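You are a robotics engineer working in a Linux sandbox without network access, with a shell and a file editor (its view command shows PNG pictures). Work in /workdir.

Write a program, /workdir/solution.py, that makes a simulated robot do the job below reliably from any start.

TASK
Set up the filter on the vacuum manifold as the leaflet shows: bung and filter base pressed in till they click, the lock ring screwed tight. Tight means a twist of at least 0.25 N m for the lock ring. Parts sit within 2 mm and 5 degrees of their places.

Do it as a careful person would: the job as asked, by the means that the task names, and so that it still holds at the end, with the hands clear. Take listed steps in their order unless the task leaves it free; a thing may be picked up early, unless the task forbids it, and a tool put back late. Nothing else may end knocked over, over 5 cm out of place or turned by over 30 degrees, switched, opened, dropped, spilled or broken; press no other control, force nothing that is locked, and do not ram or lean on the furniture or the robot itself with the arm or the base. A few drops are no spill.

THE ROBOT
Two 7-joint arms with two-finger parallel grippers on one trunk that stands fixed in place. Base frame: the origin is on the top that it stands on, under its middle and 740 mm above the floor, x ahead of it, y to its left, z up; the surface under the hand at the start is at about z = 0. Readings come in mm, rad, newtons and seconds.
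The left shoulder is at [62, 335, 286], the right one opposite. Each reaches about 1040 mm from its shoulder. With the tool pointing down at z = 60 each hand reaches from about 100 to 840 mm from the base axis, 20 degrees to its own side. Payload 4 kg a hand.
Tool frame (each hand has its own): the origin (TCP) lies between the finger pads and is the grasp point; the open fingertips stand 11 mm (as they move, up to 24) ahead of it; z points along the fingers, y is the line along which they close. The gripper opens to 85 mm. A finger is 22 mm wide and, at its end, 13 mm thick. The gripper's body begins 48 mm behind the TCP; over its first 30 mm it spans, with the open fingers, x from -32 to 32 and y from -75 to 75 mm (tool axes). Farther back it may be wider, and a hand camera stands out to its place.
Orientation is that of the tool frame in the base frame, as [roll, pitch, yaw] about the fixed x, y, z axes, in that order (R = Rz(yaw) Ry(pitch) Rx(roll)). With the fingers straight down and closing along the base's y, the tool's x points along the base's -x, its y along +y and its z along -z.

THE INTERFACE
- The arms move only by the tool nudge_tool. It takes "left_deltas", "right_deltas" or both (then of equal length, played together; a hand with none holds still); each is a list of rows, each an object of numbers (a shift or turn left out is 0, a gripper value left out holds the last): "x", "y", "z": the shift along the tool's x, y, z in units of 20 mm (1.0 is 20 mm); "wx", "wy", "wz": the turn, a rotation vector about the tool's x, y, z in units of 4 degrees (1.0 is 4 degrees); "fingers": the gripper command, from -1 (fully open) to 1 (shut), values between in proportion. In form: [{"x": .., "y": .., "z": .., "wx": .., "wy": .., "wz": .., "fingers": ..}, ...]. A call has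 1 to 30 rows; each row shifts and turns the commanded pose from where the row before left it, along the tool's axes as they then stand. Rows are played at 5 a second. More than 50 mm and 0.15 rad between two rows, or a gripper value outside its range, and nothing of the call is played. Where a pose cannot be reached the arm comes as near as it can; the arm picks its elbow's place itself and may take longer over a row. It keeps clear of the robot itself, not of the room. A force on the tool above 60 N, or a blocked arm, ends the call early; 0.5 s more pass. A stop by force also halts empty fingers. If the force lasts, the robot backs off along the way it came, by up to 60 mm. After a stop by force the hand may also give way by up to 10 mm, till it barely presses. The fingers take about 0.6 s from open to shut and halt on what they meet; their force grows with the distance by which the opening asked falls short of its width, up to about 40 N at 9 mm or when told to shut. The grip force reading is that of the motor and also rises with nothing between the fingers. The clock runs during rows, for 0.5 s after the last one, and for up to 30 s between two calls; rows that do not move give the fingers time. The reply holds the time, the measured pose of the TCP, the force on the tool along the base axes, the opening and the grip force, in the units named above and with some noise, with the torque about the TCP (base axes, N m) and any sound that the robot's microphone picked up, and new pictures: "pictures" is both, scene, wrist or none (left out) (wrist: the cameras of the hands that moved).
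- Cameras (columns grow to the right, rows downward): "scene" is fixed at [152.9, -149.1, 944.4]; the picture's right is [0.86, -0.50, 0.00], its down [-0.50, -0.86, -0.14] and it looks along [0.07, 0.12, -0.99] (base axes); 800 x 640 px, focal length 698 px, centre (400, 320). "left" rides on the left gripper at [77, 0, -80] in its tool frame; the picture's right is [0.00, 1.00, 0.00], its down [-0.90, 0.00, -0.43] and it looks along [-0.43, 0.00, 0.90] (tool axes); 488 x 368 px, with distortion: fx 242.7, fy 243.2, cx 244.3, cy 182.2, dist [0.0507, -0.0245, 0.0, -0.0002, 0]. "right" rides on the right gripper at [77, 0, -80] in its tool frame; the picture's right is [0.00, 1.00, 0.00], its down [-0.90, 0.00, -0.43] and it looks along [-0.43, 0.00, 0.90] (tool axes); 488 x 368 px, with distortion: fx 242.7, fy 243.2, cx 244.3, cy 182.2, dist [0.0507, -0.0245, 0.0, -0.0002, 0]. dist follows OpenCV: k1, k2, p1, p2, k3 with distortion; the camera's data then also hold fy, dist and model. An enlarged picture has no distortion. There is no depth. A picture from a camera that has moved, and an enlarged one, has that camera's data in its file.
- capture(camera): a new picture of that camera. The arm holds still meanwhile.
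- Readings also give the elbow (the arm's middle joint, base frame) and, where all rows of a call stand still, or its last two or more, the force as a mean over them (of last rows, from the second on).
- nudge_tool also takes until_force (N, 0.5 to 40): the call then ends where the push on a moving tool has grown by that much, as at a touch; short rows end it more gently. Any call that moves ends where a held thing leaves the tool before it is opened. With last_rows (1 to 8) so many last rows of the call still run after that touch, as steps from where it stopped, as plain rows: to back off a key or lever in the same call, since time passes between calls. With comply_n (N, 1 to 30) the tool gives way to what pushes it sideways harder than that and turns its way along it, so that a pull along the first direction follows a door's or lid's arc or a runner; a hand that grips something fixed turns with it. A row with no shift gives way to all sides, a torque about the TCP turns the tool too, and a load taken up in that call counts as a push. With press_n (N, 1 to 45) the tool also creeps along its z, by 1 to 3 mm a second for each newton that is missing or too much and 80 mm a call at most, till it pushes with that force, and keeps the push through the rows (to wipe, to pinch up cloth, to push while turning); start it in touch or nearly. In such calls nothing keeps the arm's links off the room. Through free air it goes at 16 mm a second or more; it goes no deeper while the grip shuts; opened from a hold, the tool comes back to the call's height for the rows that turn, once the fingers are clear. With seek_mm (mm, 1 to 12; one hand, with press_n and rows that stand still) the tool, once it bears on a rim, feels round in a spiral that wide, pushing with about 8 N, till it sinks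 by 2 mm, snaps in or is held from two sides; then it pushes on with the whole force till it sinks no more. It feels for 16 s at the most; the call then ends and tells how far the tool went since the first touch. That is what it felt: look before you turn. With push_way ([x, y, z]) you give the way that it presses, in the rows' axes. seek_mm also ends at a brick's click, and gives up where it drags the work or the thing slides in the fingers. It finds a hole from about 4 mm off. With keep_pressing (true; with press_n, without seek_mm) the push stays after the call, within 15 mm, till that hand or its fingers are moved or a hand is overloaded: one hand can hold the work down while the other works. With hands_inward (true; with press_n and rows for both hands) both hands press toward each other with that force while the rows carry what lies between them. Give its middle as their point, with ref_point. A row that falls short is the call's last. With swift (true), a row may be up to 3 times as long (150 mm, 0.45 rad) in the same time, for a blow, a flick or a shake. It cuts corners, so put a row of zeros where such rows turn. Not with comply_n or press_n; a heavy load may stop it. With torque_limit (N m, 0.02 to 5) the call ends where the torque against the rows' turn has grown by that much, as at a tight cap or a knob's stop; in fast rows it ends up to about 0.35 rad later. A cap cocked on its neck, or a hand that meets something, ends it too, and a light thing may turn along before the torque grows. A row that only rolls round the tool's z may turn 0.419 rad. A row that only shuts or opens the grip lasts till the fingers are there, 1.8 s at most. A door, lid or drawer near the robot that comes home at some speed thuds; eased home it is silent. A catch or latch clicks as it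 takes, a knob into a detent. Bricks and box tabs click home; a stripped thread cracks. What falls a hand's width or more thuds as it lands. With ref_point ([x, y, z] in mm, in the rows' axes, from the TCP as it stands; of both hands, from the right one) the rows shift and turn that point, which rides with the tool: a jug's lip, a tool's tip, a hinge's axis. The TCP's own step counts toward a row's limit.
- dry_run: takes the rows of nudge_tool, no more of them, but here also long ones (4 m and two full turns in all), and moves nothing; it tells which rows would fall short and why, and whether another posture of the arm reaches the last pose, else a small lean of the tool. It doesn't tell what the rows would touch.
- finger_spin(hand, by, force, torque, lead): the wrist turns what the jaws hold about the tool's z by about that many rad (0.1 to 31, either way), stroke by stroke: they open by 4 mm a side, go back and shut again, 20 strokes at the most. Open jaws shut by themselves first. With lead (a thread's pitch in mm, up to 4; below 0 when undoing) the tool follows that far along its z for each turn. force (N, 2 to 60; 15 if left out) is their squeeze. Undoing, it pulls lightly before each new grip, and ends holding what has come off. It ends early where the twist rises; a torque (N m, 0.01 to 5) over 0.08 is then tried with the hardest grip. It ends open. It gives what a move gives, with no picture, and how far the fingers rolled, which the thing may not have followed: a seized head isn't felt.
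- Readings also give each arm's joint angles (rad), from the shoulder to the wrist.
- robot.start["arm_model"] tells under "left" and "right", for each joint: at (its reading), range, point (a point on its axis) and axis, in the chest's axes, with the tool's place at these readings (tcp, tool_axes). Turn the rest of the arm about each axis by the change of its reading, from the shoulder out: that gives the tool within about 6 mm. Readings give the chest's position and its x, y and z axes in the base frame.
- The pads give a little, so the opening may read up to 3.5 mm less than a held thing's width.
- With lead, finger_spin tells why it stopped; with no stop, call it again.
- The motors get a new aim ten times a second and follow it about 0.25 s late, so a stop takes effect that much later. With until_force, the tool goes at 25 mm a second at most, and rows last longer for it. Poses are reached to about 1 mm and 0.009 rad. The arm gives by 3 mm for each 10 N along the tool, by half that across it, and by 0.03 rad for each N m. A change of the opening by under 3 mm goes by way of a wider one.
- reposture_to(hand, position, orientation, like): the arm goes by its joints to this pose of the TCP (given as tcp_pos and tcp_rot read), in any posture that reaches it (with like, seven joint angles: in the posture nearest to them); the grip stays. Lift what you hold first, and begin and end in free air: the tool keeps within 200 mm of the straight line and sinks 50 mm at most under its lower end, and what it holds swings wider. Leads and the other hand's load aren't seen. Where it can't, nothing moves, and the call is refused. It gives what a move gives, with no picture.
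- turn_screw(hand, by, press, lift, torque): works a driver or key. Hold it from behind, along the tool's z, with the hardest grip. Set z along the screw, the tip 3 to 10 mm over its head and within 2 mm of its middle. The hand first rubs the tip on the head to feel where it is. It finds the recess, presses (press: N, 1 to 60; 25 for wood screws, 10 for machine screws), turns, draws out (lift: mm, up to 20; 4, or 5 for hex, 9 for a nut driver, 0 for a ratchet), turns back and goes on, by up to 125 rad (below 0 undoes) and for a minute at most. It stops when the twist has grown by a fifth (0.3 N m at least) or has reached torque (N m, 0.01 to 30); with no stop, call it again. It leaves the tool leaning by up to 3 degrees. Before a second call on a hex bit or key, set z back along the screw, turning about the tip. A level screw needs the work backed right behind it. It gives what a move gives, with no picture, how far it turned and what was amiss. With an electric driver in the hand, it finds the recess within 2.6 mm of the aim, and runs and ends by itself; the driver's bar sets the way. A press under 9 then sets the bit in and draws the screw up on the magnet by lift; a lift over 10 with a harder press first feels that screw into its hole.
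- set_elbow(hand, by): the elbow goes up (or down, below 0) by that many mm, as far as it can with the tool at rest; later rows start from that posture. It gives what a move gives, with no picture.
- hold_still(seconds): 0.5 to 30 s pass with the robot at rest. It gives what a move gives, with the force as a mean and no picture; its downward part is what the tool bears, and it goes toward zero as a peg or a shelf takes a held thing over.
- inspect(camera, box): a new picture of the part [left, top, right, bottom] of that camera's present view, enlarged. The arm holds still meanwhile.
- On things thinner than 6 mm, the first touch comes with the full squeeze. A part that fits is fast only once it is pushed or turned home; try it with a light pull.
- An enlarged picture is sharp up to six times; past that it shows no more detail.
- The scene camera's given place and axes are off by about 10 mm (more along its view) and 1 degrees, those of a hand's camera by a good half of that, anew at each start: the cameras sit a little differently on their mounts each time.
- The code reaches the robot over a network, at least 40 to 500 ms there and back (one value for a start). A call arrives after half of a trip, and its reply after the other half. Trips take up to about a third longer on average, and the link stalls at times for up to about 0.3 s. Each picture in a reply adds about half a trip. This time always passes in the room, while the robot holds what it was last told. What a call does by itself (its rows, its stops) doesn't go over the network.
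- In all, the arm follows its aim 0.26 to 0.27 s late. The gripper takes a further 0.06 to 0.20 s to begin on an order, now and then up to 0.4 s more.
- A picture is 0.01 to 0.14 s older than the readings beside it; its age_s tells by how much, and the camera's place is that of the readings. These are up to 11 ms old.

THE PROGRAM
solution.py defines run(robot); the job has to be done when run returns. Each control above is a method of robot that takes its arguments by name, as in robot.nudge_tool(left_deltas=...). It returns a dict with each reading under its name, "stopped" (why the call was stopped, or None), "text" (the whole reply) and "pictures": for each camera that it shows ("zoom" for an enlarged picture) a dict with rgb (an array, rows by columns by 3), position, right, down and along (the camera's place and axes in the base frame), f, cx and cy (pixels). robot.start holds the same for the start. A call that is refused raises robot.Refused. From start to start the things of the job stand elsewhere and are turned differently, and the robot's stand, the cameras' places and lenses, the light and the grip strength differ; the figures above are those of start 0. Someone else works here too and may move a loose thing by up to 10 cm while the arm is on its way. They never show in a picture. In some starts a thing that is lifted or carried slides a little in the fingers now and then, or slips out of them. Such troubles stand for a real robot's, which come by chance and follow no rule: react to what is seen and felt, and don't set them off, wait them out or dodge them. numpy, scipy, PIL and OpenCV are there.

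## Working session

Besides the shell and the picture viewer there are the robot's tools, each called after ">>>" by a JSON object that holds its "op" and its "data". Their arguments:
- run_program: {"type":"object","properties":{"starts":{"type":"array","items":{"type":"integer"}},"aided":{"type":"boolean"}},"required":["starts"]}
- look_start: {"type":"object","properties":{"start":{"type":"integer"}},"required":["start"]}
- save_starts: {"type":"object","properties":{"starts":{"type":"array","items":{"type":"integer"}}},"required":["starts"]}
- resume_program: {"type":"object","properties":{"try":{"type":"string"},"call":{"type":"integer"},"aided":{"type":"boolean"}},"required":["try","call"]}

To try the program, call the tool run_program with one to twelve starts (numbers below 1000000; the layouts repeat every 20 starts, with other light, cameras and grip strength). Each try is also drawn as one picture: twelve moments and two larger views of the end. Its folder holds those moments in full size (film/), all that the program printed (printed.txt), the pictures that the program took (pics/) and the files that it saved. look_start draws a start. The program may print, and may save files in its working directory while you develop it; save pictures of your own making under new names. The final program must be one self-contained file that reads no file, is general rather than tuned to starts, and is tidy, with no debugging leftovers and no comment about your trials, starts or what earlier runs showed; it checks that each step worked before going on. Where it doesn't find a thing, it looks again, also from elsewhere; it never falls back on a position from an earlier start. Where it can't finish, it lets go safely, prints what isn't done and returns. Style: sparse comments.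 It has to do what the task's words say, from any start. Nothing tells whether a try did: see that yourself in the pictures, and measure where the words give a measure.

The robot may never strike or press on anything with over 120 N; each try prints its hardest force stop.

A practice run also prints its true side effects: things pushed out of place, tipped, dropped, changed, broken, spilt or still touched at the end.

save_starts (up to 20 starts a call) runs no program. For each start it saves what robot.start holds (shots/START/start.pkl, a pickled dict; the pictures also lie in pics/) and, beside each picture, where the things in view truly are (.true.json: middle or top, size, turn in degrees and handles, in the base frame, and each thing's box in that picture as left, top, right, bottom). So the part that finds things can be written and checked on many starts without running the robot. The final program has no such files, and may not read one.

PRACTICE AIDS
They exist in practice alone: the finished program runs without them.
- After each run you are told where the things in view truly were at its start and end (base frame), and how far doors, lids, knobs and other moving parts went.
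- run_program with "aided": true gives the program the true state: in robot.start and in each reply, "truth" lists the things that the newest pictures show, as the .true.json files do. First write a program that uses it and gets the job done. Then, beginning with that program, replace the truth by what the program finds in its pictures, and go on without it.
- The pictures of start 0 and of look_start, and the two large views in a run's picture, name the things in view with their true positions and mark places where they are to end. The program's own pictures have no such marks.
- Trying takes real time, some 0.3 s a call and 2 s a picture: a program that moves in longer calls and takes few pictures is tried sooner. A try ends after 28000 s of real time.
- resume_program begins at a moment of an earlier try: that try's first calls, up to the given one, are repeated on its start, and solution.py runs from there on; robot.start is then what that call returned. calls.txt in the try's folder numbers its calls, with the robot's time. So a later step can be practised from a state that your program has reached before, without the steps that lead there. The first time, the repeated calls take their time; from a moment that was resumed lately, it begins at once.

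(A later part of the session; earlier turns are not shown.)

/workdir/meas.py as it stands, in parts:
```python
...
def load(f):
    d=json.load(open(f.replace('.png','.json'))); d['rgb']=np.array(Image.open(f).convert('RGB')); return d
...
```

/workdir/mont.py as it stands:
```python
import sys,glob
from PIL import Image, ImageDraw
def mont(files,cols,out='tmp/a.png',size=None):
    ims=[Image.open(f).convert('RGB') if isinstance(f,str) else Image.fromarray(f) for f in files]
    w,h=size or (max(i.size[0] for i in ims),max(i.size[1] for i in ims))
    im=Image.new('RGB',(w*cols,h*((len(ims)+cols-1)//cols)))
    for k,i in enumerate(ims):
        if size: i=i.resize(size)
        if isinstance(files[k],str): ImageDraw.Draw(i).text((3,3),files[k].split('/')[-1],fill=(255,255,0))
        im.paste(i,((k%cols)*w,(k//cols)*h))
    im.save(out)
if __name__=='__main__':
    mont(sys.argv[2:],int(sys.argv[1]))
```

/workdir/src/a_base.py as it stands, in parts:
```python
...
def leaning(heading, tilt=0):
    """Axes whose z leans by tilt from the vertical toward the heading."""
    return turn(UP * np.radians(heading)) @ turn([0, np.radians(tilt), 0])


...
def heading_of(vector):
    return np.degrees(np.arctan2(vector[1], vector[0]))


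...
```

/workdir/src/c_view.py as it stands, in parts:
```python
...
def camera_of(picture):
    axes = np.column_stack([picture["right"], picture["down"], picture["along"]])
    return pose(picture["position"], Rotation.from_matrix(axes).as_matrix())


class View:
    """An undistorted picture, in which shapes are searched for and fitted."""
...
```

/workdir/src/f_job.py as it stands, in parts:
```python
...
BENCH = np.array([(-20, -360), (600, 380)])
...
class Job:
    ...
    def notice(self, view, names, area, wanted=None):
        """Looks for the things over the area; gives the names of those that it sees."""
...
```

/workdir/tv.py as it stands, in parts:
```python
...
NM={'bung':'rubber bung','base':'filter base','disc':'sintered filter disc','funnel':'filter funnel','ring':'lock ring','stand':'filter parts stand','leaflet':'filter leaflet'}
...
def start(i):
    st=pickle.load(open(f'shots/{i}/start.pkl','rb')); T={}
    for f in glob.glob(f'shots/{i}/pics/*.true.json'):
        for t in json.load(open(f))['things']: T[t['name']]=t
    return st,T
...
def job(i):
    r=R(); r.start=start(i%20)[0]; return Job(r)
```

```bash
cd /workdir && sed -n '64,116p;205,222p;294,345p' runs/036_start26/log.txt | cut -c1-260
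```

```text
[34 92s cpu30] take bung
[35 92s cpu33]    search stand 0.75 [ 239.78 -223.26   -0.  ] tilt 0 2.5s ([236.0, -222.0, 19.0], 0)
[35 92s cpu35]    search base 0.79 [ 349.37 -103.04   36.  ] tilt 0 1.5s ([347.0, -103.0, 36.0], 0)
[35 92s cpu35]    search disc 0.73 [ 221.74 -264.14    4.  ] tilt 0 0.3s ([203.0, -233.0, 42.0], 0)
[35 92s cpu35]    search disc 0.72 [ 206.72 -234.45   42.  ] tilt 0 0.2s ([203.0, -233.0, 42.0], 0)
[35 92s cpu36]    search funnel 0.72 [ 54.92 102.67  42.5 ] tilt 0 0.8s ([54.0, 109.0, 43.0], 0)
[35 92s cpu37]    search ring 0.78 [347.22  42.43  10.5 ] tilt 0 0.7s ([346.0, 44.0, 11.0], 0)
[35 92s cpu37]   noticed ['stand', 'base', 'disc', 'funnel', 'ring']
[35 92s cpu38]   plan left [140.  30. 290.] h-90 t0 way [290] from q [ 0.09  0.18  0.48  1.34 -0.08  1.64  0.38] 1.3s
[37 105s cpu40]    search stand 0.61 [230.28 -39.87   0.  ] tilt 0 0.9s ([236.0, -222.0, 19.0], 0)
[37 105s cpu40]    search bung 0.26 [259.48 183.9   15.  ] tilt 0 0.3s ([262.0, 192.0, 15.0], 0)
[37 105s cpu40]    search bung 0.21 [264.75 182.32  15.85] tilt 77 0.6s ([262.0, 192.0, 15.0], 0)
[37 105s cpu40]    fit base 0.35 [ 346.83 -102.89   36.  ] moved [-2.54  0.15  0.  ] tilt 0.0 ([347.0, -103.0, 36.0], 0)
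[37 105s cpu41]    search base 0.54 [ 40.38 136.63  36.  ] tilt 180 0.7s ([347.0, -103.0, 36.0], 0)
[37 105s cpu41]    fit funnel 0.59 [ 54.5  109.63  42.5 ] moved [-0.43  6.96 -0.  ] tilt 0.0 ([54.0, 109.0, 43.0], 0)
[37 105s cpu42]    search funnel 0.59 [ 54.5  109.62  42.5 ] tilt 0 0.5s ([54.0, 109.0, 43.0], 0)
[37 105s cpu42]    fit ring 0.75 [346.48  43.29  10.5 ] moved [-0.75  0.86  0.  ] tilt 0.0 ([346.0, 44.0, 11.0], 0)
[37 105s cpu42]   noticed ['stand', 'funnel', 'ring']
[37 105s cpu42]   plan left [370.  30. 290.] h-60 t0 way [290] from q [ 0.87  0.06 -0.46  1.87  0.03  1.22  0.23] 0.6s
[39 112s cpu43]    fit stand 0.21 [230.39 -38.42   0.  ] moved [ 0.11  1.44 -0.  ] tilt 0.0 ([236.0, -222.0, 19.0], 0)
[39 112s cpu44]    search stand 0.67 [271.84 -20.81  -0.  ] tilt 0 1.0s ([236.0, -222.0, 19.0], 0)
[39 112s cpu44]    search bung 0.66 [261.71 192.86  15.  ] tilt 0 0.4s ([262.0, 192.0, 15.0], 0)
[39 112s cpu44]    fit base 0.86 [ 346.62 -102.12   36.  ] moved [-2.75  0.92  0.  ] tilt 0.0 ([347.0, -103.0, 36.0], 0)
[39 112s cpu44]    fit funnel 0.27 [ 52.56 109.54  42.5 ] moved [-1.94 -0.09 -0.  ] tilt 0.0 ([54.0, 109.0, 43.0], 0)
[39 112s cpu45]    search funnel 0.20 [351.69 -94.53  42.5 ] tilt 180 0.5s ([54.0, 109.0, 43.0], 0)
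[39 112s cpu45]    fit ring 0.84 [345.5   44.22  10.5 ] moved [-0.98  0.93  0.  ] tilt 0.0 ([346.0, 44.0, 11.0], 0)
[39 112s cpu45]   noticed ['stand', 'bung', 'base', 'ring']
[39 112s cpu45] FAILED in plan there is no free way for the hand
[39 112s cpu45] FAILED in take there is no free way for the hand
[39 112s cpu45] === step; stack [] []
[39 112s cpu45]   plan left [430. 440. 410.] h0 t0 way [410] from q [ 0.66  0.32 -0.14  1.53  0.04  1.29  0.24] 0.4s
[40 119s cpu45] take bung
[41 119s cpu50]    search stand 0.75 [ 239.77 -223.27   -0.  ] tilt 0 3.4s ([236.0, -222.0, 19.0], 0)
[41 119s cpu51]    fit base 0.79 [ 349.36 -103.03   36.  ] moved [ 2.73 -0.91  0.  ] tilt 0.0 ([347.0, -103.0, 36.0], 0)
[41 119s cpu51]    fit disc 0.74 [ 221.73 -264.15    4.  ] moved [-0.01 -0.01  0.  ] tilt 0.0 ([203.0, -233.0, 42.0], 0)
[41 119s cpu51]    fit funnel 0.72 [ 54.92 102.65  42.5 ] moved [ 0.42 -6.98  0.  ] tilt 0.0 ([54.0, 109.0, 43.0], 0)
[41 119s cpu51]    fit ring 0.77 [347.16  42.43  10.5 ] moved [ 1.66 -1.79  0.  ] tilt 0.0 ([346.0, 44.0, 11.0], 0)
[41 119s cpu51]   noticed ['stand', 'base', 'disc', 'funnel', 'ring']
[41 119s cpu55]   plan right [262. 193.  78.] h60 t0 way [78] from q [-1.11  0.41 -1.29  1.31  0.39  1.71 -0.1 ] 3.9s
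[41 119s cpu56]   plan right [262. 193. 250.] h60 t0 way [250] from q [-1.11  0.41 -1.29  1.31  0.39  1.71 -0.1 ] 0.9s
[43 135s cpu56]    fit stand 0.40 [ 235.79 -223.03   -0.  ] moved [-3.97  0.24  0.  ] tilt 0.0 ([236.0, -222.0, 19.0], 0)
[43 135s cpu57]    search stand 0.49 [436.79 155.     0.  ] tilt 0 1.2s ([236.0, -222.0, 19.0], 0)
[43 135s cpu57]    fit bung 0.80 [261.58 191.64  15.  ] moved [-0.13 -1.22  0.  ] tilt 0.0 ([262.0, 192.0, 15.0], 0)
[43 135s cpu58]    search bung 0.80 [261.6  191.63  15.  ] tilt 0 0.8s ([262.0, 192.0, 15.0], 0)
[43 135s cpu59]    search base 0.23 [241.42  36.92  36.  ] tilt 0 1.0s ([347.0, -103.0, 36.0], 0)
[43 135s cpu59]    fit funnel 0.50 [ 51.25 106.38  42.5 ] moved [-3.67  3.73  0.  ] tilt 0.0 ([54.0, 109.0, 43.0], 0)
[43 135s cpu60]    search funnel 0.20 [276.19  32.8   42.5 ] tilt 0 0.6s ([54.0, 109.0, 43.0], 0)
[43 135s cpu60]    fit ring 0.79 [346.27  43.66  10.5 ] moved [-0.89  1.23  0.  ] tilt 0.0 ([346.0, 44.0, 11.0], 0)
[43 135s cpu60]   noticed ['bung', 'funnel', 'ring']
[43 135s cpu61]   plan right [262. 192.  78.] h60 t0 way [78] from q [ 0.77  0.85 -1.04  1.09  0.7   1.54 -0.59] 0.9s
[45 142s cpu61]    fit bung 0.83 [262.04 192.    15.  ] moved [0.44 0.37 0.  ] tilt 0.0 ([262.0, 192.0, 15.0], 0)
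[50 150s cpu61]   fingers right 0 -> 33.8 38.1 at [262.  192.2  42.6] F [-0.06  0.12  0.04] 0.0s
[52 153s cpu61] put_on right
[113 267s cpu79] take disc
[114 267s cpu79]    fit stand 0.74 [ 239.76 -223.26   -0.  ] moved [ 3.49 -1.09 -0.  ] tilt 0.0 ([236.0, -222.0, 19.0], 0)
[114 267s cpu79]    fit disc 0.71 [ 206.68 -234.43   42.  ] moved [ 3.01 -1.44  0.  ] tilt 0.0 ([203.0, -233.0, 42.0], 0)
[114 267s cpu80]    search disc 0.73 [ 221.69 -264.25    4.  ] tilt 0 0.3s ([203.0, -233.0, 42.0], 0)
[114 267s cpu80]    search disc 0.71 [ 206.69 -234.49   42.  ] tilt 0 0.3s ([203.0, -233.0, 42.0], 0)
[114 267s cpu80]    fit funnel 0.71 [ 54.92 102.66  42.5 ] moved [ 3.63 -8.5   0.  ] tilt 0.0 ([54.0, 109.0, 43.0], 0)
[114 267s cpu80]    fit ring 0.77 [347.16  42.43  10.5 ] moved [ 0.97 -1.86  0.  ] tilt 0.0 ([346.0, 44.0, 11.0], 0)
[114 267s cpu80]   noticed ['stand', 'disc', 'funnel', 'ring']
[114 267s cpu81] FAILED in plan there is no free way for the hand
[114 267s cpu83]   plan left [ 222. -264.  250.] h-30 t0 way [250] from q [-0.02  0.16  0.34  1.35 -0.06  1.64  0.36] 2.3s
[116 278s cpu83]    fit stand 0.81 [ 236.   -221.97   -0.  ] moved [-3.76  1.3  -0.  ] tilt 0.0 ([236.0, -222.0, 19.0], 0)
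[116 278s cpu84]    search disc 0.75 [ 202.73 -232.97   42.  ] tilt 0 0.3s ([203.0, -233.0, 42.0], 0)
[116 278s cpu84]    fit ring 0.22 [346.81  43.83  10.5 ] moved [-0.36  1.4   0.  ] tilt 0.0 ([346.0, 44.0, 11.0], 0)
[116 278s cpu84]   noticed ['stand', 'disc']
[116 278s cpu86]   plan left [ 203. -233.   94.] h-60 t0 way [94] from q [ 1.19  0.82 -0.29  0.83  0.21  1.52 -0.88] 1.6s
[118 283s cpu86]    fit disc 0.70 [ 202.99 -232.84   42.  ] moved [0.25 0.13 0.  ] tilt 0.0 ([203.0, -233.0, 42.0], 0)
[123 290s cpu86]   fingers left 0 -> 30.9 38.9 at [ 203.  -232.6   65. ] F [ 0.09  0.15 -0.01] 0.0s
[125 293s cpu86] put_on left
[179 404s cpu113] take ring
[180 404s cpu114]    fit stand 0.80 [ 239.76 -223.29   -0.  ] moved [ 2.98 -0.57 -0.  ] tilt 0.0 ([236.0, -222.0, 19.0], 0)
[180 404s cpu114]    fit ring 0.77 [347.18  42.41  10.5 ] moved [ 0.34 -1.31  0.  ] tilt 0.0 ([346.0, 44.0, 11.0], 0)
[180 404s cpu115]    search ring 0.77 [347.18  42.42  10.5 ] tilt 0 0.9s ([346.0, 44.0, 11.0], 0)
[180 404s cpu115]   noticed ['stand', 'ring']
[180 404s cpu118]   plan left [347.  42.  69.] h15 t0 way [69] from q [-0.13  0.17  0.2   1.34 -0.03  1.64  0.32] 2.9s
[180 404s cpu118]   plan left [347.  42. 250.] h15 t0 way [250] from q [-0.13  0.17  0.2   1.34 -0.03  1.64  0.32] 0.8s
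[182 413s cpu119]    fit stand 0.55 [ 234.97 -223.66   -0.  ] moved [-4.8  -0.37 -0.  ] tilt 0.0 ([236.0, -222.0, 19.0], 0)
[182 413s cpu120]    search stand 0.47 [274.07 -25.36   0.  ] tilt 0 1.2s ([236.0, -222.0, 19.0], 0)
[182 413s cpu120]    fit ring 0.85 [345.7   43.14  10.5 ] moved [-1.48  0.73  0.  ] tilt 0.0 ([346.0, 44.0, 11.0], 0)
[182 413s cpu121]    search ring 0.86 [345.7   43.15  10.5 ] tilt 0 0.7s ([346.0, 44.0, 11.0], 0)
[182 413s cpu121]   noticed ['stand', 'ring']
[182 413s cpu122]   plan left [346.  43.  69.] h15 t0 way [69] from q [ 0.61  0.3  -0.22  1.71  0.07  1.14 -1.11] 0.9s
[184 419s cpu122]    fit ring 0.73 [346.22  43.68  10.5 ] moved [0.52 0.54 0.  ] tilt 0.0 ([346.0, 44.0, 11.0], 0)
[189 427s cpu122]   fingers left 0 -> 56.7 38.7 at [346.6  43.4  35.3] F [0.   0.18 0.38] 0.0s
[191 430s cpu122] put_on left
[191 430s cpu124]   plan left [250. -30. 286.] h0 t0 way [286, 286, 286] from q [ 0.66  0.48 -0.17  1.92  0.12  0.75 -1.16] 1.8s
[194 436s cpu124]    fit ring 0.69 [250.55 -29.43 262.09] moved [0.07 0.13 0.19] tilt 0.6 ([250.0, -30.0, 262.0], 0)
[194 436s cpu124]    fit ring 0.68 [250.52 -29.43 262.05] moved [0.04 0.13 2.15] tilt 0.6 ([250.0, -30.0, 262.0], 0)
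[194 436s cpu124]    fit ring 0.52 [250.19 -29.47 261.1 ] moved [-0.3  0.1  3.2] tilt 0.4 ([250.0, -30.0, 262.0], 0)
[194 436s cpu124]    fit ring 0.28 [250.22 -29.47 257.85] moved [-0.26  0.09  1.95] tilt 0.4 ([250.0, -30.0, 262.0], 0)
[194 436s cpu124]    fit ring 0.21 [250.31 -29.45 253.55] moved [-0.17  0.12 -0.35] tilt 0.5 ([250.0, -30.0, 262.0], 0)
[194 436s cpu124]   gauge ring foot [-0.29 -0.   35.3 ] -> [-0.27 -0.13 35.11] turned 0.3
[200 448s cpu124]      shift [  0.   0. -12.] -> [249.9 -30.  231.1] [-0.07 -0.15 -0.28] 
[201 451s cpu124]      shift [ -0.   0. -12.] -> [249.9 -29.6 219.5] [ 0.1  -0.11 -0.29] 
[202 455s cpu124]      shift [  0.   0. -12.] -> [250.  -29.3 207. ] [ 0.31 -0.15 -0.25] 
[203 459s cpu124]      shift [  0.   0. -12.] -> [250.5 -29.9 196. ] [ 0.07  0.01 -0.01] 
[204 462s cpu124]      shift [  0.   0. -12.] -> [250.2 -29.8 182.8] [-0.08  0.04 -0.42] 
[205 464s cpu124]    ! ['stopped in row 9 (left hand): the held thing left the tool; the commanded pose is now the measured one']
[205 464s cpu124]      shift [ -0.   0. -12.] -> [250.  -30.3 175.7] [ 1.1 -0.9  0.5] STOP
[206 466s cpu124]      shift [ 0.29 -0.17 -0.7 ] -> [250.  -30.3 175.7] [ 0.13 -0.09  0.04] 
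[207 467s cpu124]    ! ["stopped in row 3 (left hand): the force on the tool changed by as much as was asked; the commanded pose now lies on the row's line, as far along as th"]
[207 467s cpu124]      shift [ 0.    0.   -5.09] -> [250.  -30.3 175.7] [ 0.3 -0.4  0.1] STOP
[208 468s cpu124]      shift [ 0.  -0.  -0.7] -> [250.  -30.4 175.7] [-0.1   0.42  2.26] 
[209 470s cpu125]      shift [-0.02  0.16 -0.7 ] -> [250.2 -30.3 175.7] [-1.18  0.03  4.65] 
[209 470s cpu125]   sink push 5.1 at [250.2 -30.3 175.7] over 8.6 F [-1.18  0.03  4.65] foot-axis [ -0.21  -0.18 140.59] 0.1s
[213 482s cpu125]      shift [  0.   0. -12.] -> [251.7 -30.3 231. ] [-0.21  0.   -2.21] 
[214 485s cpu125]      shift [  0.  -0. -12.] -> [251.7 -30.2 219.2] [-0.02 -0.42 -2.59] 
[215 489s cpu125]      shift [  0.06  -0.2  -12.  ] -> [252.  -30.3 207.6] [ 0.08  0.18 -2.44] 
[216 492s cpu125]      shift [  0.  -0. -12.] -> [252.2 -30.9 195.3] [-0.44  0.08 -2.4 ] 
[217 496s cpu125]      shift [ -0.  -0. -12.] -> [251.9 -30.9 184.1] [-0.24  0.01 -0.75] 
[218 497s cpu125]      shift [ 0.  -0.  -0.7] -> [252.3 -31.4 183. ] [-0.28 -0.06 -1.02] 
[219 499s cpu125]      shift [-0.  -0.  -0.7] -> [251.7 -30.5 182.9] [-0.27 -0.28 -0.54] 
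[220 500s cpu125]      shift [-0.01 -0.16 -0.7 ] -> [251.7 -30.5 181.6] [-0.17  0.15 -0.89] 
[221 502s cpu125]      shift [ 0.  -0.  -0.7] -> [251.7 -30.7 180.4] [-0.14 -0.25 -0.59] 
[222 503s cpu125]      shift [ 0.03 -0.15 -0.7 ] -> [251.7 -30.7 180.5] [ 0.06  0.11 -0.83] 
[223 504s cpu125]      shift [ 0.  -0.  -0.7] -> [251.7 -30.7 180.5] [-0.25 -0.08 -0.68] 
[224 506s cpu125]      shift [ 0.  -0.  -0.7] -> [251.7 -30.9 178.7] [-0.11  0.03 -0.66] 
[225 507s cpu125]      shift [ 0.  -0.  -0.7] -> [251.6 -30.9 178.5] [ 0.01  0.16 -0.88] 
[226 508s cpu125]      shift [ 0.  -0.  -0.7] -> [251.7 -30.7 177.3] [-0.01  0.26 -0.95] 
[227 510s cpu125]      shift [ 0.  -0.  -0.7] -> [251.7 -31.  176.8] [-0.14  0.16  0.48] 
[228 511s cpu125]      shift [ 0.  -0.  -0.7] -> [251.6 -31.2 175.9] [-0.86  0.29  0.69] 
```

```bash
cd /workdir && for s in 20 36; do echo == $s; awk '/\] screw/{n++} n>=1' runs/036_start$s/log.txt | grep -v '^\[[^]]*\]  *\(fit\|search\|plan\)' | cut -c1-170 | grep -n '' | awk -F: '{print}' | tail -62 | grep -v "fingers .* 66" ; done | cut -d: -f2- | head -130; cat runs/036_start36/printed.txt
```

```text
== 20
[367 830s cpu113]    twist 0.02 [ 0.09 -0.06  0.03] [-0.05  0.05 -0.01] [351. -39. 143.] h98 t58 [-1.5  0.   0.2] [-0.1  0.3  0.7]
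[371 836s cpu113]   fingers right 53 -> 57.7 25.7 at [356.8 -36.9 142.9] F [ 0.19 -0.05  0.25] 0.0s
[372 840s cpu113]    twist 0.03 [0.04 0.01 0.07] [0.05 0.06 0.02] [352. -39. 142.] h98 t58 [-1.9 -0.9  0.6] [ 2.2  0.  -0.6]
[376 847s cpu113]   fingers right 53 -> 56.5 21.1 at [357.1 -37.3 143.2] F [-0.08 -0.24  0.  ] 0.0s
[377 851s cpu113]    twist 0.00 [-0.02  0.   -0.02] [ 0.07 -0.06 -0.02] [351. -40. 142.] h98 t58 [0.6 0.7 0.9] [-2.3 -1.   0.3]
[381 858s cpu113]   fingers right 53 -> 57.5 25.1 at [357.2 -37.3 141.7] F [-0.03 -0.16  0.07] 0.0s
[382 862s cpu113]    twist 0.03 [ 0.03 -0.02  0.05] [ 0.   -0.02  0.  ] [351. -41. 141.] h98 t58 [1.6 0.2 0.6] [-0.9 -0.9 -0.3]
[386 868s cpu113]   fingers right 53 -> 57.5 25.6 at [357.1 -37.2 141.3] F [0.39 0.03 0.24] 0.0s
[387 873s cpu113]    twist 0.00 [-0.01  0.   -0.03] [ 0.08 -0.09 -0.03] [351. -41. 141.] h98 t58 [2.1 2.1 0.4] [-0.5 -1.8  0.2]
[391 879s cpu113]   fingers right 53 -> 56.4 21.2 at [356.5 -36.4 140.5] F [-0.48  0.36 -0.09] 0.0s
[392 881s cpu113]    ! ['stopped in row 4 (right hand): the torque grew by the amount asked; the commanded pose is now the measured one']
[396 887s cpu113]   fingers right 0 -> 56.9 43.6 at [357.5 -37.7 141.6] F [-0.01 -0.28  0.28] 0.0s
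[397 888s cpu113]    twist 0.08 [0.08 0.02 0.06] [-0.01 -0.03 -0.1 ] [357. -38. 142.] h133 t58 [0.13 0.52 0.29] [ 1.7 -0.5  0.7]
[398 890s cpu113]    twist 0.09 [ 0.04 -0.01  0.13] [-0.03 -0.04 -0.05] [357. -38. 142.] h132 t58 [0.22 0.22 0.69] [ 0.9 -0.6 -0.1]
[399 892s cpu113]    twist 0.02 [0.11 0.   0.02] [-0.07 -0.03 -0.02] [357. -38. 142.] h131 t58 [ 0.48 -0.01  0.05] [ 0.1  0.  -0.4]
[400 893s cpu113]    twist 0.40 [0.01 0.   0.37] [ 0.   -0.04 -0.43] [357. -38. 142.] h130 t58 [0.67 0.1  0.42] [-0.2  0.1  0.2]
[401 895s cpu113]    twist 0.17 [0.13 0.02 0.19] [-0.13 -0.06 -0.16] [357. -38. 142.] h129 t58 [0.85 0.   0.03] [-0.2 -0.4 -0.5]
[402 896s cpu113]    twist 0.46 [-0.1  -0.01  0.46] [ 0.08 -0.05 -0.45] [356. -38. 142.] h129 t58 [0.93 0.24 0.18] [-0.5  0.   0.4]
[403 897s cpu113]    twist -0.23 [ 0.23 -0.09 -0.23] [-0.18 -0.1   0.24] [357. -38. 142.] h128 t58 [ 0.63 -0.21  0.37] [-1.1 -0.2  0. ]
[404 899s cpu113]    twist 0.33 [-0.18  0.01  0.32] [ 0.14  0.   -0.35] [356. -39. 142.] h127 t58 [ 1.23 -0.09  0.34] [-1.4  0.1  0.2]
[405 900s cpu113]    twist 0.39 [ 0.13 -0.04  0.4 ] [-0.12 -0.07 -0.38] [356. -39. 142.] h127 t58 [ 1.14 -0.21  0.24] [-0.6  0.4  0. ]
[406 902s cpu113]    twist 0.35 [-0.27  0.11  0.37] [ 0.15  0.11 -0.33] [356. -38. 142.] h126 t58 [-0.37 -1.33  0.05] [0.5 0.  0.3]
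[407 904s cpu113]    twist 0.23 [0.11 0.08 0.22] [-0.17 -0.09 -0.23] [356. -39. 142.] h125 t58 [ 0.46 -1.17  0.28] [0.1 0.2 0.9]
[408 905s cpu113]    twist 0.29 [0.23 0.01 0.29] [-0.2 -0.1 -0.3] [356. -39. 142.] h124 t58 [0.23 0.2  0.35] [ 1.6  0.  -0.2]
[409 907s cpu113]    twist 0.73 [-0.03 -0.08  0.73] [ 0.03 -0.01 -0.74] [355. -39. 142.] h123 t58 [0.86 0.34 0.53] [-0.1  0.5  0.4]
[410 908s cpu113]    twist 0.49 [-0.23  0.09  0.45] [ 0.16  0.13 -0.54] [356. -39. 142.] h122 t58 [ 0.82 -0.07  0.45] [-0.5 -0.3  0.6]
[410 908s cpu113] back_out right
[411 909s cpu113]   fingers right 72 -> 71.6 0.0 at [355.5 -38.9 141.6] F [-0.18  0.2   0.1 ] 0.0s
[414 918s cpu114]      shift [0. 0. 0.] -> [355.  -20.5  89.7] [-0.6   0.31 -0.07] 
[415 919s cpu114]    ! ["stopped in row 3 (left hand): the force on the tool changed by as much as was asked; the commanded pose now lies on the row's line, as far along 
[415 919s cpu114]      shift [ 0.   0.  -4.5] -> [355.  -20.5  89.7] [-0.1 -0.9  0.9] STOP
[416 921s cpu114]      shift [ 0.12 -0.3  -0.7 ] -> [355.  -20.5  89.7] [-1.67  1.96  2.88] 
[417 922s cpu114]      shift [-0.27  0.41 -0.7 ] -> [355.  -20.5  89.6] [-0.18  0.52  2.49] 
[418 924s cpu114]      shift [ 0.   0.  -0.7] -> [355.  -20.5  89.6] [-0.34  0.55  5.06] 
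[419 925s cpu114]      shift [ 0.   0.  -0.7] -> [355.  -20.5  89.6] [-0.18  1.07  6.74] 
[420 927s cpu114]      shift [ 0.1   0.19 -0.7 ] -> [355.  -20.5  89.6] [-0.26  1.78  9.07] 
[420 927s cpu114]   sink push 9.1 at [355.  -20.5  89.6] over 7.9 F [-0.26  1.78  9.07] 0.0s
[421 928s cpu114]      shift [0.   0.   2.74] -> [355.  -20.6  89.6] [-0.11  0.38  2.63] 
[421 928s cpu114] back_out left
[422 930s cpu114]   fingers left 64 -> 64.5 0.1 at [355.  -20.7  88.4] F [0.26 0.07 0.91] 0.0s
[425 938s cpu116]   sits ring True [ 0.31 -0.23  0.42] tilt 0.2 1.9s
[425 938s cpu116] === step; stack ['bung', 'base', 'disc', 'funnel', 'ring'] ['snap', 'snap', 'pop', 'thud']
[426 945s cpu116] click_bung
[434 966s cpu119]    ! ['heard: snap']
[434 966s cpu119]   fingers left 0 -> 33.2 43.9 at [356.3  -6.1  79.8] F [-0.17  0.16  0.12] 0.0s
[435 968s cpu119]    ! ['heard: pop']
[435 968s cpu119]      shift [0. 0. 3.] -> [355.9  -6.3  82.8] [ 0.11  0.55 -4.75] 
[436 970s cpu119]    ! ['heard: snap', "stopped in row 6 (left hand): the force on the tool changed by as much as was asked; the commanded pose now lies on the row's line
[436 970s cpu119]      shift [ 0.   0.  -5.3] -> [356.4  -6.   79.6] [ 0.7  0.5 -0.9] STOP
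[437 971s cpu119]      shift [ 0.  -0.  -0.7] -> [356.4  -5.9  79.6] [ 0.33  0.51 -0.44] 
[438 973s cpu119]      shift [ 0.  -0.  -0.7] -> [356.3  -5.9  79.6] [0.28 0.34 2.66] 
[438 973s cpu119]   sink push 7.4 at [356.3  -5.9  79.6] over 5.6 F [0.28 0.34 2.66] 0.0s
[439 974s cpu119]      shift [0.08 0.1  1.48] -> [356.3  -5.9  79.7] [ 0.34 -0.31  0.32] 
[439 974s cpu119] back_out left
[440 976s cpu119]   fingers left 46 -> 46.8 0.1 at [356.   -6.2  80.5] F [ 0.53 -0.39  0.2 ] 0.0s
[441 978s cpu119] === step; stack ['bung', 'base', 'disc', 'funnel', 'ring'] ['snap', 'snap', 'pop', 'thud', 'snap', 'pop', 'snap']
== 36
[340 780s cpu96]    twist -0.01 [-0.1  -0.09 -0.02] [-0.02  0.09  0.01] [358.  76. 143.] h-146 t58 [ 0.  -2.3  0.6] [0.4 1.9 0.8]
[344 787s cpu96]   fingers left 53 -> 57.6 16.9 at [353.5  78.8 142.9] F [-0.22  0.   -0.31] 0.0s
[345 792s cpu96]    twist 0.03 [-0.12 -0.03  0.01] [ 0.02 -0.02 -0.04] [358.  76. 142.] h-146 t58 [ 0.  -2.5  0.5] [0.  1.7 0.4]
[349 798s cpu96]   fingers left 53 -> 56.2 11.3 at [353.6  79.5 142.7] F [-0.1   0.29  0.17] 0.0s
[350 803s cpu96]    twist 0.03 [-0.02 -0.02  0.05] [ 0.06  0.03 -0.01] [359.  76. 142.] h-146 t58 [-1.5 -0.1  0.5] [ 1.2 -0.7  0.8]
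[354 809s cpu96]   fingers left 53 -> 57.8 17.0 at [354.3  79.  142.8] F [-0.5   0.18  0.41] 0.0s
[355 814s cpu96]    twist 0.04 [-0.01 -0.05  0.06] [-0.02  0.07 -0.03] [359.  76. 143.] h-146 t58 [-1.4  1.1  0.5] [2.6 0.6 0. ]
[359 820s cpu96]   fingers left 53 -> 57.3 13.8 at [353.2  78.6 142.9] F [-0.19  0.3   0.21] 0.0s
[360 825s cpu96]    twist 0.07 [-0.02  0.01  0.05] [ 0.02  0.04 -0.09] [358.  76. 143.] h-146 t58 [-0.2 -0.2  1.4] [1.1 2.3 0.8]
[364 831s cpu96]   fingers left 53 -> 57.2 13.8 at [353.6  79.2 142.6] F [ 0.21 -0.13  0.26] 0.0s
[365 836s cpu96]    twist 0.01 [0.01 0.   0.01] [ 0.03  0.04 -0.01] [358.  76. 142.] h-146 t58 [ 0.8 -0.3  3.2] [ 0.1  1.2 -0.3]
[369 843s cpu96]   fingers left 53 -> 57.4 14.7 at [352.6  79.  141.9] F [ 0.88 -0.16  0.21] 0.0s
[370 848s cpu96]    twist 0.06 [ 0.02 -0.04  0.07] [-0.06 -0.02 -0.04] [358.  75. 143.] h-146 t58 [ 0.8  0.  -0.1] [-1.2 -0.3  3. ]
[374 855s cpu96]   fingers left 53 -> 56.6 11.2 at [353.3  78.8 142.6] F [-0.31  0.43  0.38] 0.0s
[375 860s cpu96]    twist 0.03 [-0.01 -0.02  0.03] [ 0.02  0.01 -0.02] [358.  76. 142.] h-146 t58 [ 0.  -1.2  0.5] [-0.1  0.8 -0.1]
[379 866s cpu96]   fingers left 53 -> 57.6 16.6 at [353.7  79.3 142.1] F [-0.35  0.25  0.29] 0.0s
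[380 869s cpu96]    ! ['stopped in row 8 (left hand): the torque grew by the amount asked; the commanded pose is now the measured one']
[384 875s cpu96]   fingers left 0 -> 56.7 28.0 at [353.5  79.8 141.6] F [0.44 0.59 1.82] 0.0s
[385 876s cpu96]    twist 0.29 [-0.07  0.03  0.29] [ 0.05  0.02 -0.3 ] [354.  80. 142.] h-111 t58 [-0.84  0.78  3.86] [-0.9 -0.6 -0.2]
[386 878s cpu96]    twist 0.33 [-0.01 -0.03  0.34] [ 0.03  0.05 -0.31] [354.  80. 142.] h-112 t58 [-0.36  0.23  3.18] [0.  0.7 0.7]
[387 880s cpu96]    twist 0.28 [-0.02 -0.03  0.32] [ 0.03  0.05 -0.24] [354.  80. 142.] h-112 t58 [-1.12  0.66  3.73] [-0.7  0.3  0.1]
[388 881s cpu96]    twist 0.32 [-0.05  0.01  0.3 ] [ 0.06 -0.03 -0.33] [354.  80. 142.] h-114 t58 [-0.65  0.32  3.75] [ 0.   1.2 -0.8]
[389 883s cpu96]    twist 0.35 [ 0.08 -0.03  0.36] [ 0.03  0.07 -0.35] [355.  80. 141.] h-114 t58 [-0.83  2.44  4.15] [-0.5  0.3  0.7]
[390 884s cpu96]    twist 0.21 [0.03 0.   0.21] [-0.01 -0.04 -0.21] [355.  80. 141.] h-115 t58 [-1.19  0.48  3.73] [-0.2 -0.1  0.1]
[391 886s cpu96]    twist 0.51 [ 0.01 -0.04  0.51] [-0.01  0.09 -0.51] [355.  80. 141.] h-116 t58 [-0.31  1.81  4.35] [-0.5  0.4  0.5]
[392 887s cpu96]    twist 0.56 [-0.09  0.    0.55] [ 0.1   0.06 -0.56] [355.  80. 141.] h-116 t58 [0.29 1.67 4.26] [-0.5 -0.7 -0.1]
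[392 887s cpu96] back_out left
[393 889s cpu96]   fingers left 72 -> 72.0 0.0 at [355.2  79.9 141.2] F [-0.05  0.02  0.29] 0.0s
[396 898s cpu97]      shift [0. 0. 0.] -> [354.7  61.   89.9] [ 0.47  0.02 -0.03] 
[397 899s cpu97]    ! ["stopped in row 3 (right hand): the force on the tool changed by as much as was asked; the commanded pose now lies on the row's line, as far along 
[397 899s cpu97]      shift [ 0.   0.  -4.5] -> [354.7  61.   89.9] [ 1.5 -0.2  0.3] STOP
[398 901s cpu97]      shift [ 0.26 -0.06 -0.7 ] -> [354.7  61.   89.8] [-0.92 -0.31  2.82] 
[399 902s cpu97]      shift [-0.35 -0.08 -0.7 ] -> [354.7  61.   89.8] [-0.2  -0.4   4.55] 
[400 904s cpu97]      shift [-0.17 -0.11 -0.7 ] -> [354.7  61.   89.8] [-0.02 -0.38  4.82] 
[401 905s cpu97]      shift [-0.12 -0.1  -0.7 ] -> [354.7  61.   89.8] [ 0.46 -0.67  6.59] 
[402 907s cpu97]      shift [-0.   -0.17 -0.7 ] -> [354.7  61.   89.8] [ 0.98 -0.86  8.7 ] 
[402 907s cpu97]   sink push 8.7 at [354.7  61.   89.8] over 7.9 F [ 0.98 -0.86  8.7 ] 0.0s
[403 908s cpu97]      shift [0.   0.   2.62] -> [354.7  61.1  89.8] [-0.03 -0.13  4.59] 
[403 908s cpu97] back_out right
[404 910s cpu97]   fingers right 64 -> 64.3 0.0 at [354.7  61.1  89.7] F [-0.05  0.11  0.23] 0.0s
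[407 919s cpu99]   sits ring True [ 0.1   0.03 -0.03] tilt 0.2 2.0s
[407 919s cpu99] === step; stack ['bung', 'base', 'disc', 'funnel', 'ring'] ['snap', 'snap', 'pop']
[408 926s cpu99] click_bung
[414 942s cpu101]    ! ['heard: snap']
[414 942s cpu101]   fingers right 0 -> 32.7 28.8 at [355.7  46.7  80. ] F [-0.63 -0.55  0.26] 0.0s
[415 944s cpu101]      shift [0. 0. 3.] -> [355.7  46.7  80.1] [-2.65  0.66 -8.81] 
[416 946s cpu101]      shift [ 0.   0.  -2.6] -> [355.7  46.7  80.1] [-0.86 -1.08 -6.46] 
[417 948s cpu101]      shift [ 0.45 -0.44 -0.7 ] -> [355.8  46.7  80.1] [-2.15 -0.97 -0.13] 
[417 948s cpu101]   sink push 8.7 at [355.8  46.7  80.1] over 6.1 F [-2.15 -0.97 -0.13] 0.0s
[418 949s cpu101]      shift [-0.64 -0.29  1.74] -> [355.7  46.7  80.2] [-1.77  2.39 -4.76] 
[418 949s cpu101] back_out right
[419 951s cpu101]   fingers right 46 -> 46.1 0.0 at [355.7  46.7  80.1] F [-0.49 -0.04 -0.29] 0.0s
[420 954s cpu101] === step; stack ['bung', 'base', 'disc', 'funnel', 'ring'] ['snap', 'snap', 'pop', 'snap']
The filter is set up.
sounds ['snap', 'snap', 'pop', 'snap'] calls 421 pics 40 cpu 102 time 959.6
```

```bash
cd /workdir && for r in 033_start36 035_start20 035_start36 036_start20 036_start36 036_start26; do echo == $r; grep -n -B4 -A2 'heard:.*pop' runs/$r/log.txt | grep -v ' fit \| search ' | cut -c1-170 | head -9; done
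```

```text
== 033_start36
204-[126 332s cpu102]      shift [ 0.    0.   -3.14] -> [349.   66.9 127.9] [-0.6 -0.1  0.6] STOP
205-[127 333s cpu102]      shift [-0.   0.  -0.7] -> [349.4  67.  128. ] [-1.51  0.17  0.56] 
206-[128 335s cpu102]      shift [-0.3   0.08 -0.7 ] -> [349.1  66.9 127.6] [-0.94 -0.65  1.98] 
207-[129 336s cpu102]      shift [-0.16 -0.13 -0.7 ] -> [349.   66.9 127.1] [-0.63 -0.23  2.13] 
208:[130 338s cpu102]    ! ['heard: snap, pop']
209-[130 338s cpu102]      shift [-0.  -0.  -0.7] -> [349.1  66.9 127. ] [-0.34 -0.02  4.1 ] 
210-[131 339s cpu102]      shift [-0.   0.  -0.7] -> [349.1  66.9 127. ] [-0.31 -0.07  4.98] 
== 035_start20
204-[126 352s cpu131]   noticed ['base', 'disc', 'ring', 'stand']
205-[126 352s cpu132]   plan right [351. -29. 176.] h45 t0 way [176] from q [ 1.11  0.32  0.42  1.68 -0.14  1.17  0.13] 0.6s
207:[133 366s cpu132]    ! ['heard: pop']
208-[133 366s cpu132]   fingers right 0 -> 47.1 43.5 at [351.7 -28.7 128.5] F [-0.1  -0.17  0.2 ] 0.0s
209-[135 370s cpu132] put_on right
== 035_start36
180-[114 360s cpu149]      shift [-0.13 -0.51 -0.7 ] -> [354.5  57.3 137.2] [-0.35 -0.85 -0.42] 
181-[115 364s cpu149]    ! ["stopped in row 15 (right hand): the force on the tool changed by as much as was asked; the commanded pose now lies on the row's line, as far 
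182-[115 364s cpu149]      shift [ -0.11  -0.14 -12.  ] -> [354.   56.9 125.4] [ 1.83 -1.61  0.17] STOP
183-[116 365s cpu149]      shift [ 0.43 -0.33 -0.7 ] -> [354.8  56.9 125.1] [ 0.03  0.05 -0.91] 
184:[117 368s cpu149]    ! ['heard: snap, pop', "stopped in row 9 (right hand): the force on the tool changed by as much as was asked; the commanded pose now lies on the 
185-[117 368s cpu149]      shift [ -0.     0.   -10.14] -> [354.7  56.5 118.7] [-0.3 -0.1  1. ] STOP
186-[118 369s cpu149]      shift [-0.   0.  -0.7] -> [354.7  56.5 118.7] [ 0.   -0.11  0.83] 
== 036_start20
149-[100 238s cpu54]    ! ["stopped in row 3 (left hand): the force on the tool changed by as much as was asked; the commanded pose now lies on the row's line, as far alo
150-[100 238s cpu54]      shift [ 0.   -0.   -3.25] -> [349.4 -29.5 127.2] [-0.3 -0.3  0. ] STOP
151-[101 239s cpu54]      shift [-0.  -0.  -0.7] -> [349.4 -29.4 127.2] [ 0.2  -0.35  0.33] 
152-[102 241s cpu54]      shift [ 0.09 -0.12 -0.7 ] -> [349.4 -29.5 127. ] [-0.04 -0.38  2.24] 
153:[103 242s cpu54]    ! ['heard: snap, pop']
154-[103 242s cpu54]      shift [ 0.  -0.  -0.7] -> [349.7 -29.2 126.3] [-0.07 -0.57  3.08] 
155-[104 244s cpu54]      shift [ 0.03 -0.18 -0.7 ] -> [349.7 -29.2 126.3] [ 0.14 -0.17  2.94] 
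--
463-[426 945s cpu116] click_bung
== 036_start36
149-[100 243s cpu54]    ! ["stopped in row 3 (right hand): the force on the tool changed by as much as was asked; the commanded pose now lies on the row's line, as far al
150-[100 243s cpu54]      shift [ 0.    0.   -2.91] -> [350.6  70.3 127.9] [ 0.6  0.8 -0.4] STOP
151-[101 244s cpu54]      shift [ 0.16  0.29 -0.7 ] -> [350.6  70.3 127.9] [-0.25 -0.06  0.3 ] 
152-[102 246s cpu54]      shift [-0.   0.  -0.7] -> [350.7  70.6 127.7] [-0.43 -1.29  2.96] 
153:[103 247s cpu54]    ! ['heard: snap, pop']
154-[103 247s cpu54]      shift [-0.1  -0.24 -0.7 ] -> [350.8  70.3 126.5] [-0.25 -0.8   3.  ] 
155-[104 249s cpu54]      shift [-0.  -0.  -0.7] -> [350.8  70.3 126.5] [-0.31 -0.63  3.06] 
== 036_start26
183-[101 244s cpu76]    ! ["stopped in row 2 (right hand): the force on the tool changed by as much as was asked; the commanded pose now lies on the row's line, as far al
184-[101 244s cpu76]      shift [ 0.22 -0.15 -3.19] -> [250.  -29.4 126.9] [ 0.6 -0.4  0.4] STOP
185-[102 246s cpu76]      shift [ 0.14 -0.11 -0.7 ] -> [250.  -29.4 126.7] [ 0.21 -0.62  2.69] 
186-[103 247s cpu76]      shift [ 0.04 -0.16 -0.7 ] -> [249.7 -29.6 126.7] [ 1.24 -0.06  2.74] 
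187:[104 248s cpu76]    ! ['heard: snap, pop']
188-[104 248s cpu76]      shift [ 0.3  -0.02 -0.7 ] -> [249.7 -29.7 125.7] [ 0.34 -0.53  3.31] 
189-[105 250s cpu76]      shift [ 0.07 -0.14 -0.7 ] -> [249.7 -29.9 125.6] [-0.78 -0.1   5.49] 
```

```bash
cd /workdir && cat > t20.py <<'E'
from tv import *
for i in range(20):
    st,T=start(i); j=job(i); p=st['pictures']['scene']; t=time.time()
    seen=j.notice(View(p,camera_of(p)),['leaflet','manifold'],BENCH)
    th=pickle.load(open(f'tmp/things{i}.pkl','rb')); M=th['manifold']; h=(heading_of(M[:3,1])+90)%180-90; n=leaning(h)[:,0]
    print(i,seen,'err',np.linalg.norm(j.things['manifold'][:2,3]-M[:2,3]).round() if 'manifold' in seen else None,'port',M[:2,3].round(),'normal',round(h),'leaflet yaw',T[NM['leaflet']]['yaw']+90,'wall d',round(n@M[:3,3]+400),'L',np.round(st['left_tcp_pos']),'R',np.round(st['right_tcp_pos']),f'{time.time()-t:.0f}s',flush=True)
E
OMP_NUM_THREADS=1 python3 t20.py
```

```text
0 ['leaflet', 'manifold'] err 0.0 port [336. -54.] normal 0 leaflet yaw 0.0 wall d 736 L [369.  72. 336.] R [ 380. -259.  349.] 10s
1 ['leaflet', 'manifold'] err 0.0 port [335.  58.] normal -1 leaflet yaw 8.0 wall d 735 L [492. 312. 270.] R [ 504. -203.  289.] 8s
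2 ['leaflet', 'manifold'] err 0.0 port [346. -28.] normal 1 leaflet yaw -1.0 wall d 746 L [436. 146. 300.] R [ 422. -183.  321.] 7s
3 ['leaflet', 'manifold'] err 0.0 port [351.  68.] normal 0 leaflet yaw -2.0 wall d 751 L [414. 200. 363.] R [ 437. -144.  292.] 6s
4 ['leaflet', 'manifold'] err 1.0 port [292. 118.] normal 0 leaflet yaw -2.0 wall d 692 L [448. 308. 353.] R [374. -45. 296.] 9s
5 ['leaflet', 'manifold'] err 0.0 port [292. 101.] normal -45 leaflet yaw -50.0 wall d 537 L [487. 595. 272.] R [374.  41. 292.] 9s
6 ['leaflet', 'manifold'] err 6.0 port [253. -19.] normal -1 leaflet yaw 1.0 wall d 653 L [424. 178. 308.] R [ 426. -174.  351.] 8s
7 ['leaflet', 'manifold'] err 2.0 port [383.  76.] normal 0 leaflet yaw -2.0 wall d 782 L [412. 204. 294.] R [365. -92. 365.] 8s
8 ['leaflet', 'manifold'] err 1.0 port [347.  76.] normal 0 leaflet yaw 5.0 wall d 747 L [421. 185. 337.] R [ 438. -139.  332.] 7s
9 ['leaflet', 'manifold'] err 2.0 port [348. -58.] normal 0 leaflet yaw -1.0 wall d 748 L [439. 137. 328.] R [ 422. -183.  371.] 9s
10 ['leaflet', 'manifold'] err 0.0 port [337.  73.] normal 0 leaflet yaw -1.0 wall d 736 L [515. 321. 265.] R [364. -94. 337.] 10s
11 ['leaflet', 'manifold'] err 0.0 port [338. -33.] normal 0 leaflet yaw -1.0 wall d 738 L [488. 238. 295.] R [ 430. -163.  311.] 8s
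12 ['leaflet', 'manifold'] err 4.0 port [350. -28.] normal 0 leaflet yaw 0.0 wall d 751 L [368.  79. 355.] R [ 414. -200.  367.] 9s
13 ['leaflet', 'manifold'] err 1.0 port [356.  66.] normal 0 leaflet yaw 4.0 wall d 756 L [391. 242. 366.] R [365. -89. 336.] 8s
14 ['leaflet', 'manifold'] err 0.0 port [368.  72.] normal 0 leaflet yaw 0.0 wall d 768 L [414. 199. 301.] R [ 443. -124.  339.] 8s
15 ['leaflet', 'manifold'] err 1.0 port [337. -23.] normal 0 leaflet yaw 1.0 wall d 737 L [496. 222. 308.] R [ 433. -155.  285.] 10s
16 ['leaflet', 'manifold'] err 0.0 port [318.  67.] normal 1 leaflet yaw -1.0 wall d 719 L [481. 252. 338.] R [363. -98. 372.] 9s
17 ['leaflet', 'manifold'] err 1.0 port [368.  91.] normal 1 leaflet yaw 0.0 wall d 770 L [498. 329. 298.] R [451. -88. 279.] 6s
18 ['leaflet', 'manifold'] err 1.0 port [338.  77.] normal -1 leaflet yaw 2.0 wall d 737 L [455. 297. 358.] R [ 440. -132.  345.] 7s
19 ['leaflet', 'manifold'] err 0.0 port [298.   4.] normal 0 leaflet yaw 2.0 wall d 698 L [474. 265. 320.] R [ 443. -123.  281.] 7s
```

```bash
cd /workdir && for r in runs/0[0-3]*; do echo "$r: $(wc -l < $r/calls.txt) calls; $(cat $r/printed.txt $r/log.txt 2>/dev/null | grep -o 'heard: [a-z, ]*' | cut -c8- | tr '\n' '|' | cut -c1-120)"; done
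```

```text
runs/002_start1:  calls; 
runs/003_start16: 9 calls; 
runs/004_start16: 53 calls; 
runs/005_start16: 75 calls; 
runs/006_start16: 2 calls; 
runs/007_start16: 3 calls; 
runs/008_start16: 27 calls; 
runs/009_start16: 95 calls; 
runs/010_start16: 66 calls; 
runs/011_start16: 83 calls; snap|pop|snap|snap|pop|
runs/012_start16: 76 calls; snap|pop|snap|snap, pop|
runs/013_start16: 100 calls; snap|snap|pop|
runs/014_start16: 131 calls; snap|pop|snap|pop|snap|thud|
runs/015_start36: 59 calls; snap|snap|pop|
runs/016_start36: 67 calls; pop|
runs/017_start36: 146 calls; pop|
runs/018_start36: 68 calls; pop|pop|
runs/019_start36: 60 calls; snap|pop|
runs/020_start36: 71 calls; 
runs/021_start36: 99 calls; 
runs/022_start36: 125 calls; pop|pop|
runs/023_start36: 55 calls; pop|
runs/024_start36: 225 calls; pop|pop|
runs/025_start36: 232 calls; pop|
runs/026_start36: 205 calls; pop|
runs/027_start36: 445 calls; 
runs/028_start36: 258 calls; 
runs/029_start36: 249 calls; 
runs/030_start36: 247 calls; 
runs/031_start36: 115 calls; pop|
runs/032_start36: 240 calls; snap|pop|pop|snap|pop|
runs/033_start36: 331 calls; snap|snap, pop|
runs/034_start36: 239 calls; 
runs/035_start20: 514 calls; snap|snap|pop|
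runs/035_start36: 140 calls; snap|snap, pop|
runs/036_start20: 442 calls; snap|snap, pop|thud|snap|pop|snap|
runs/036_start25: 14 calls; 
runs/036_start26: 559 calls; snap|snap, pop|
runs/036_start36: 421 calls; snap|snap, pop|snap|bash: runs/002_start1/calls.txt: No such file or directory
```

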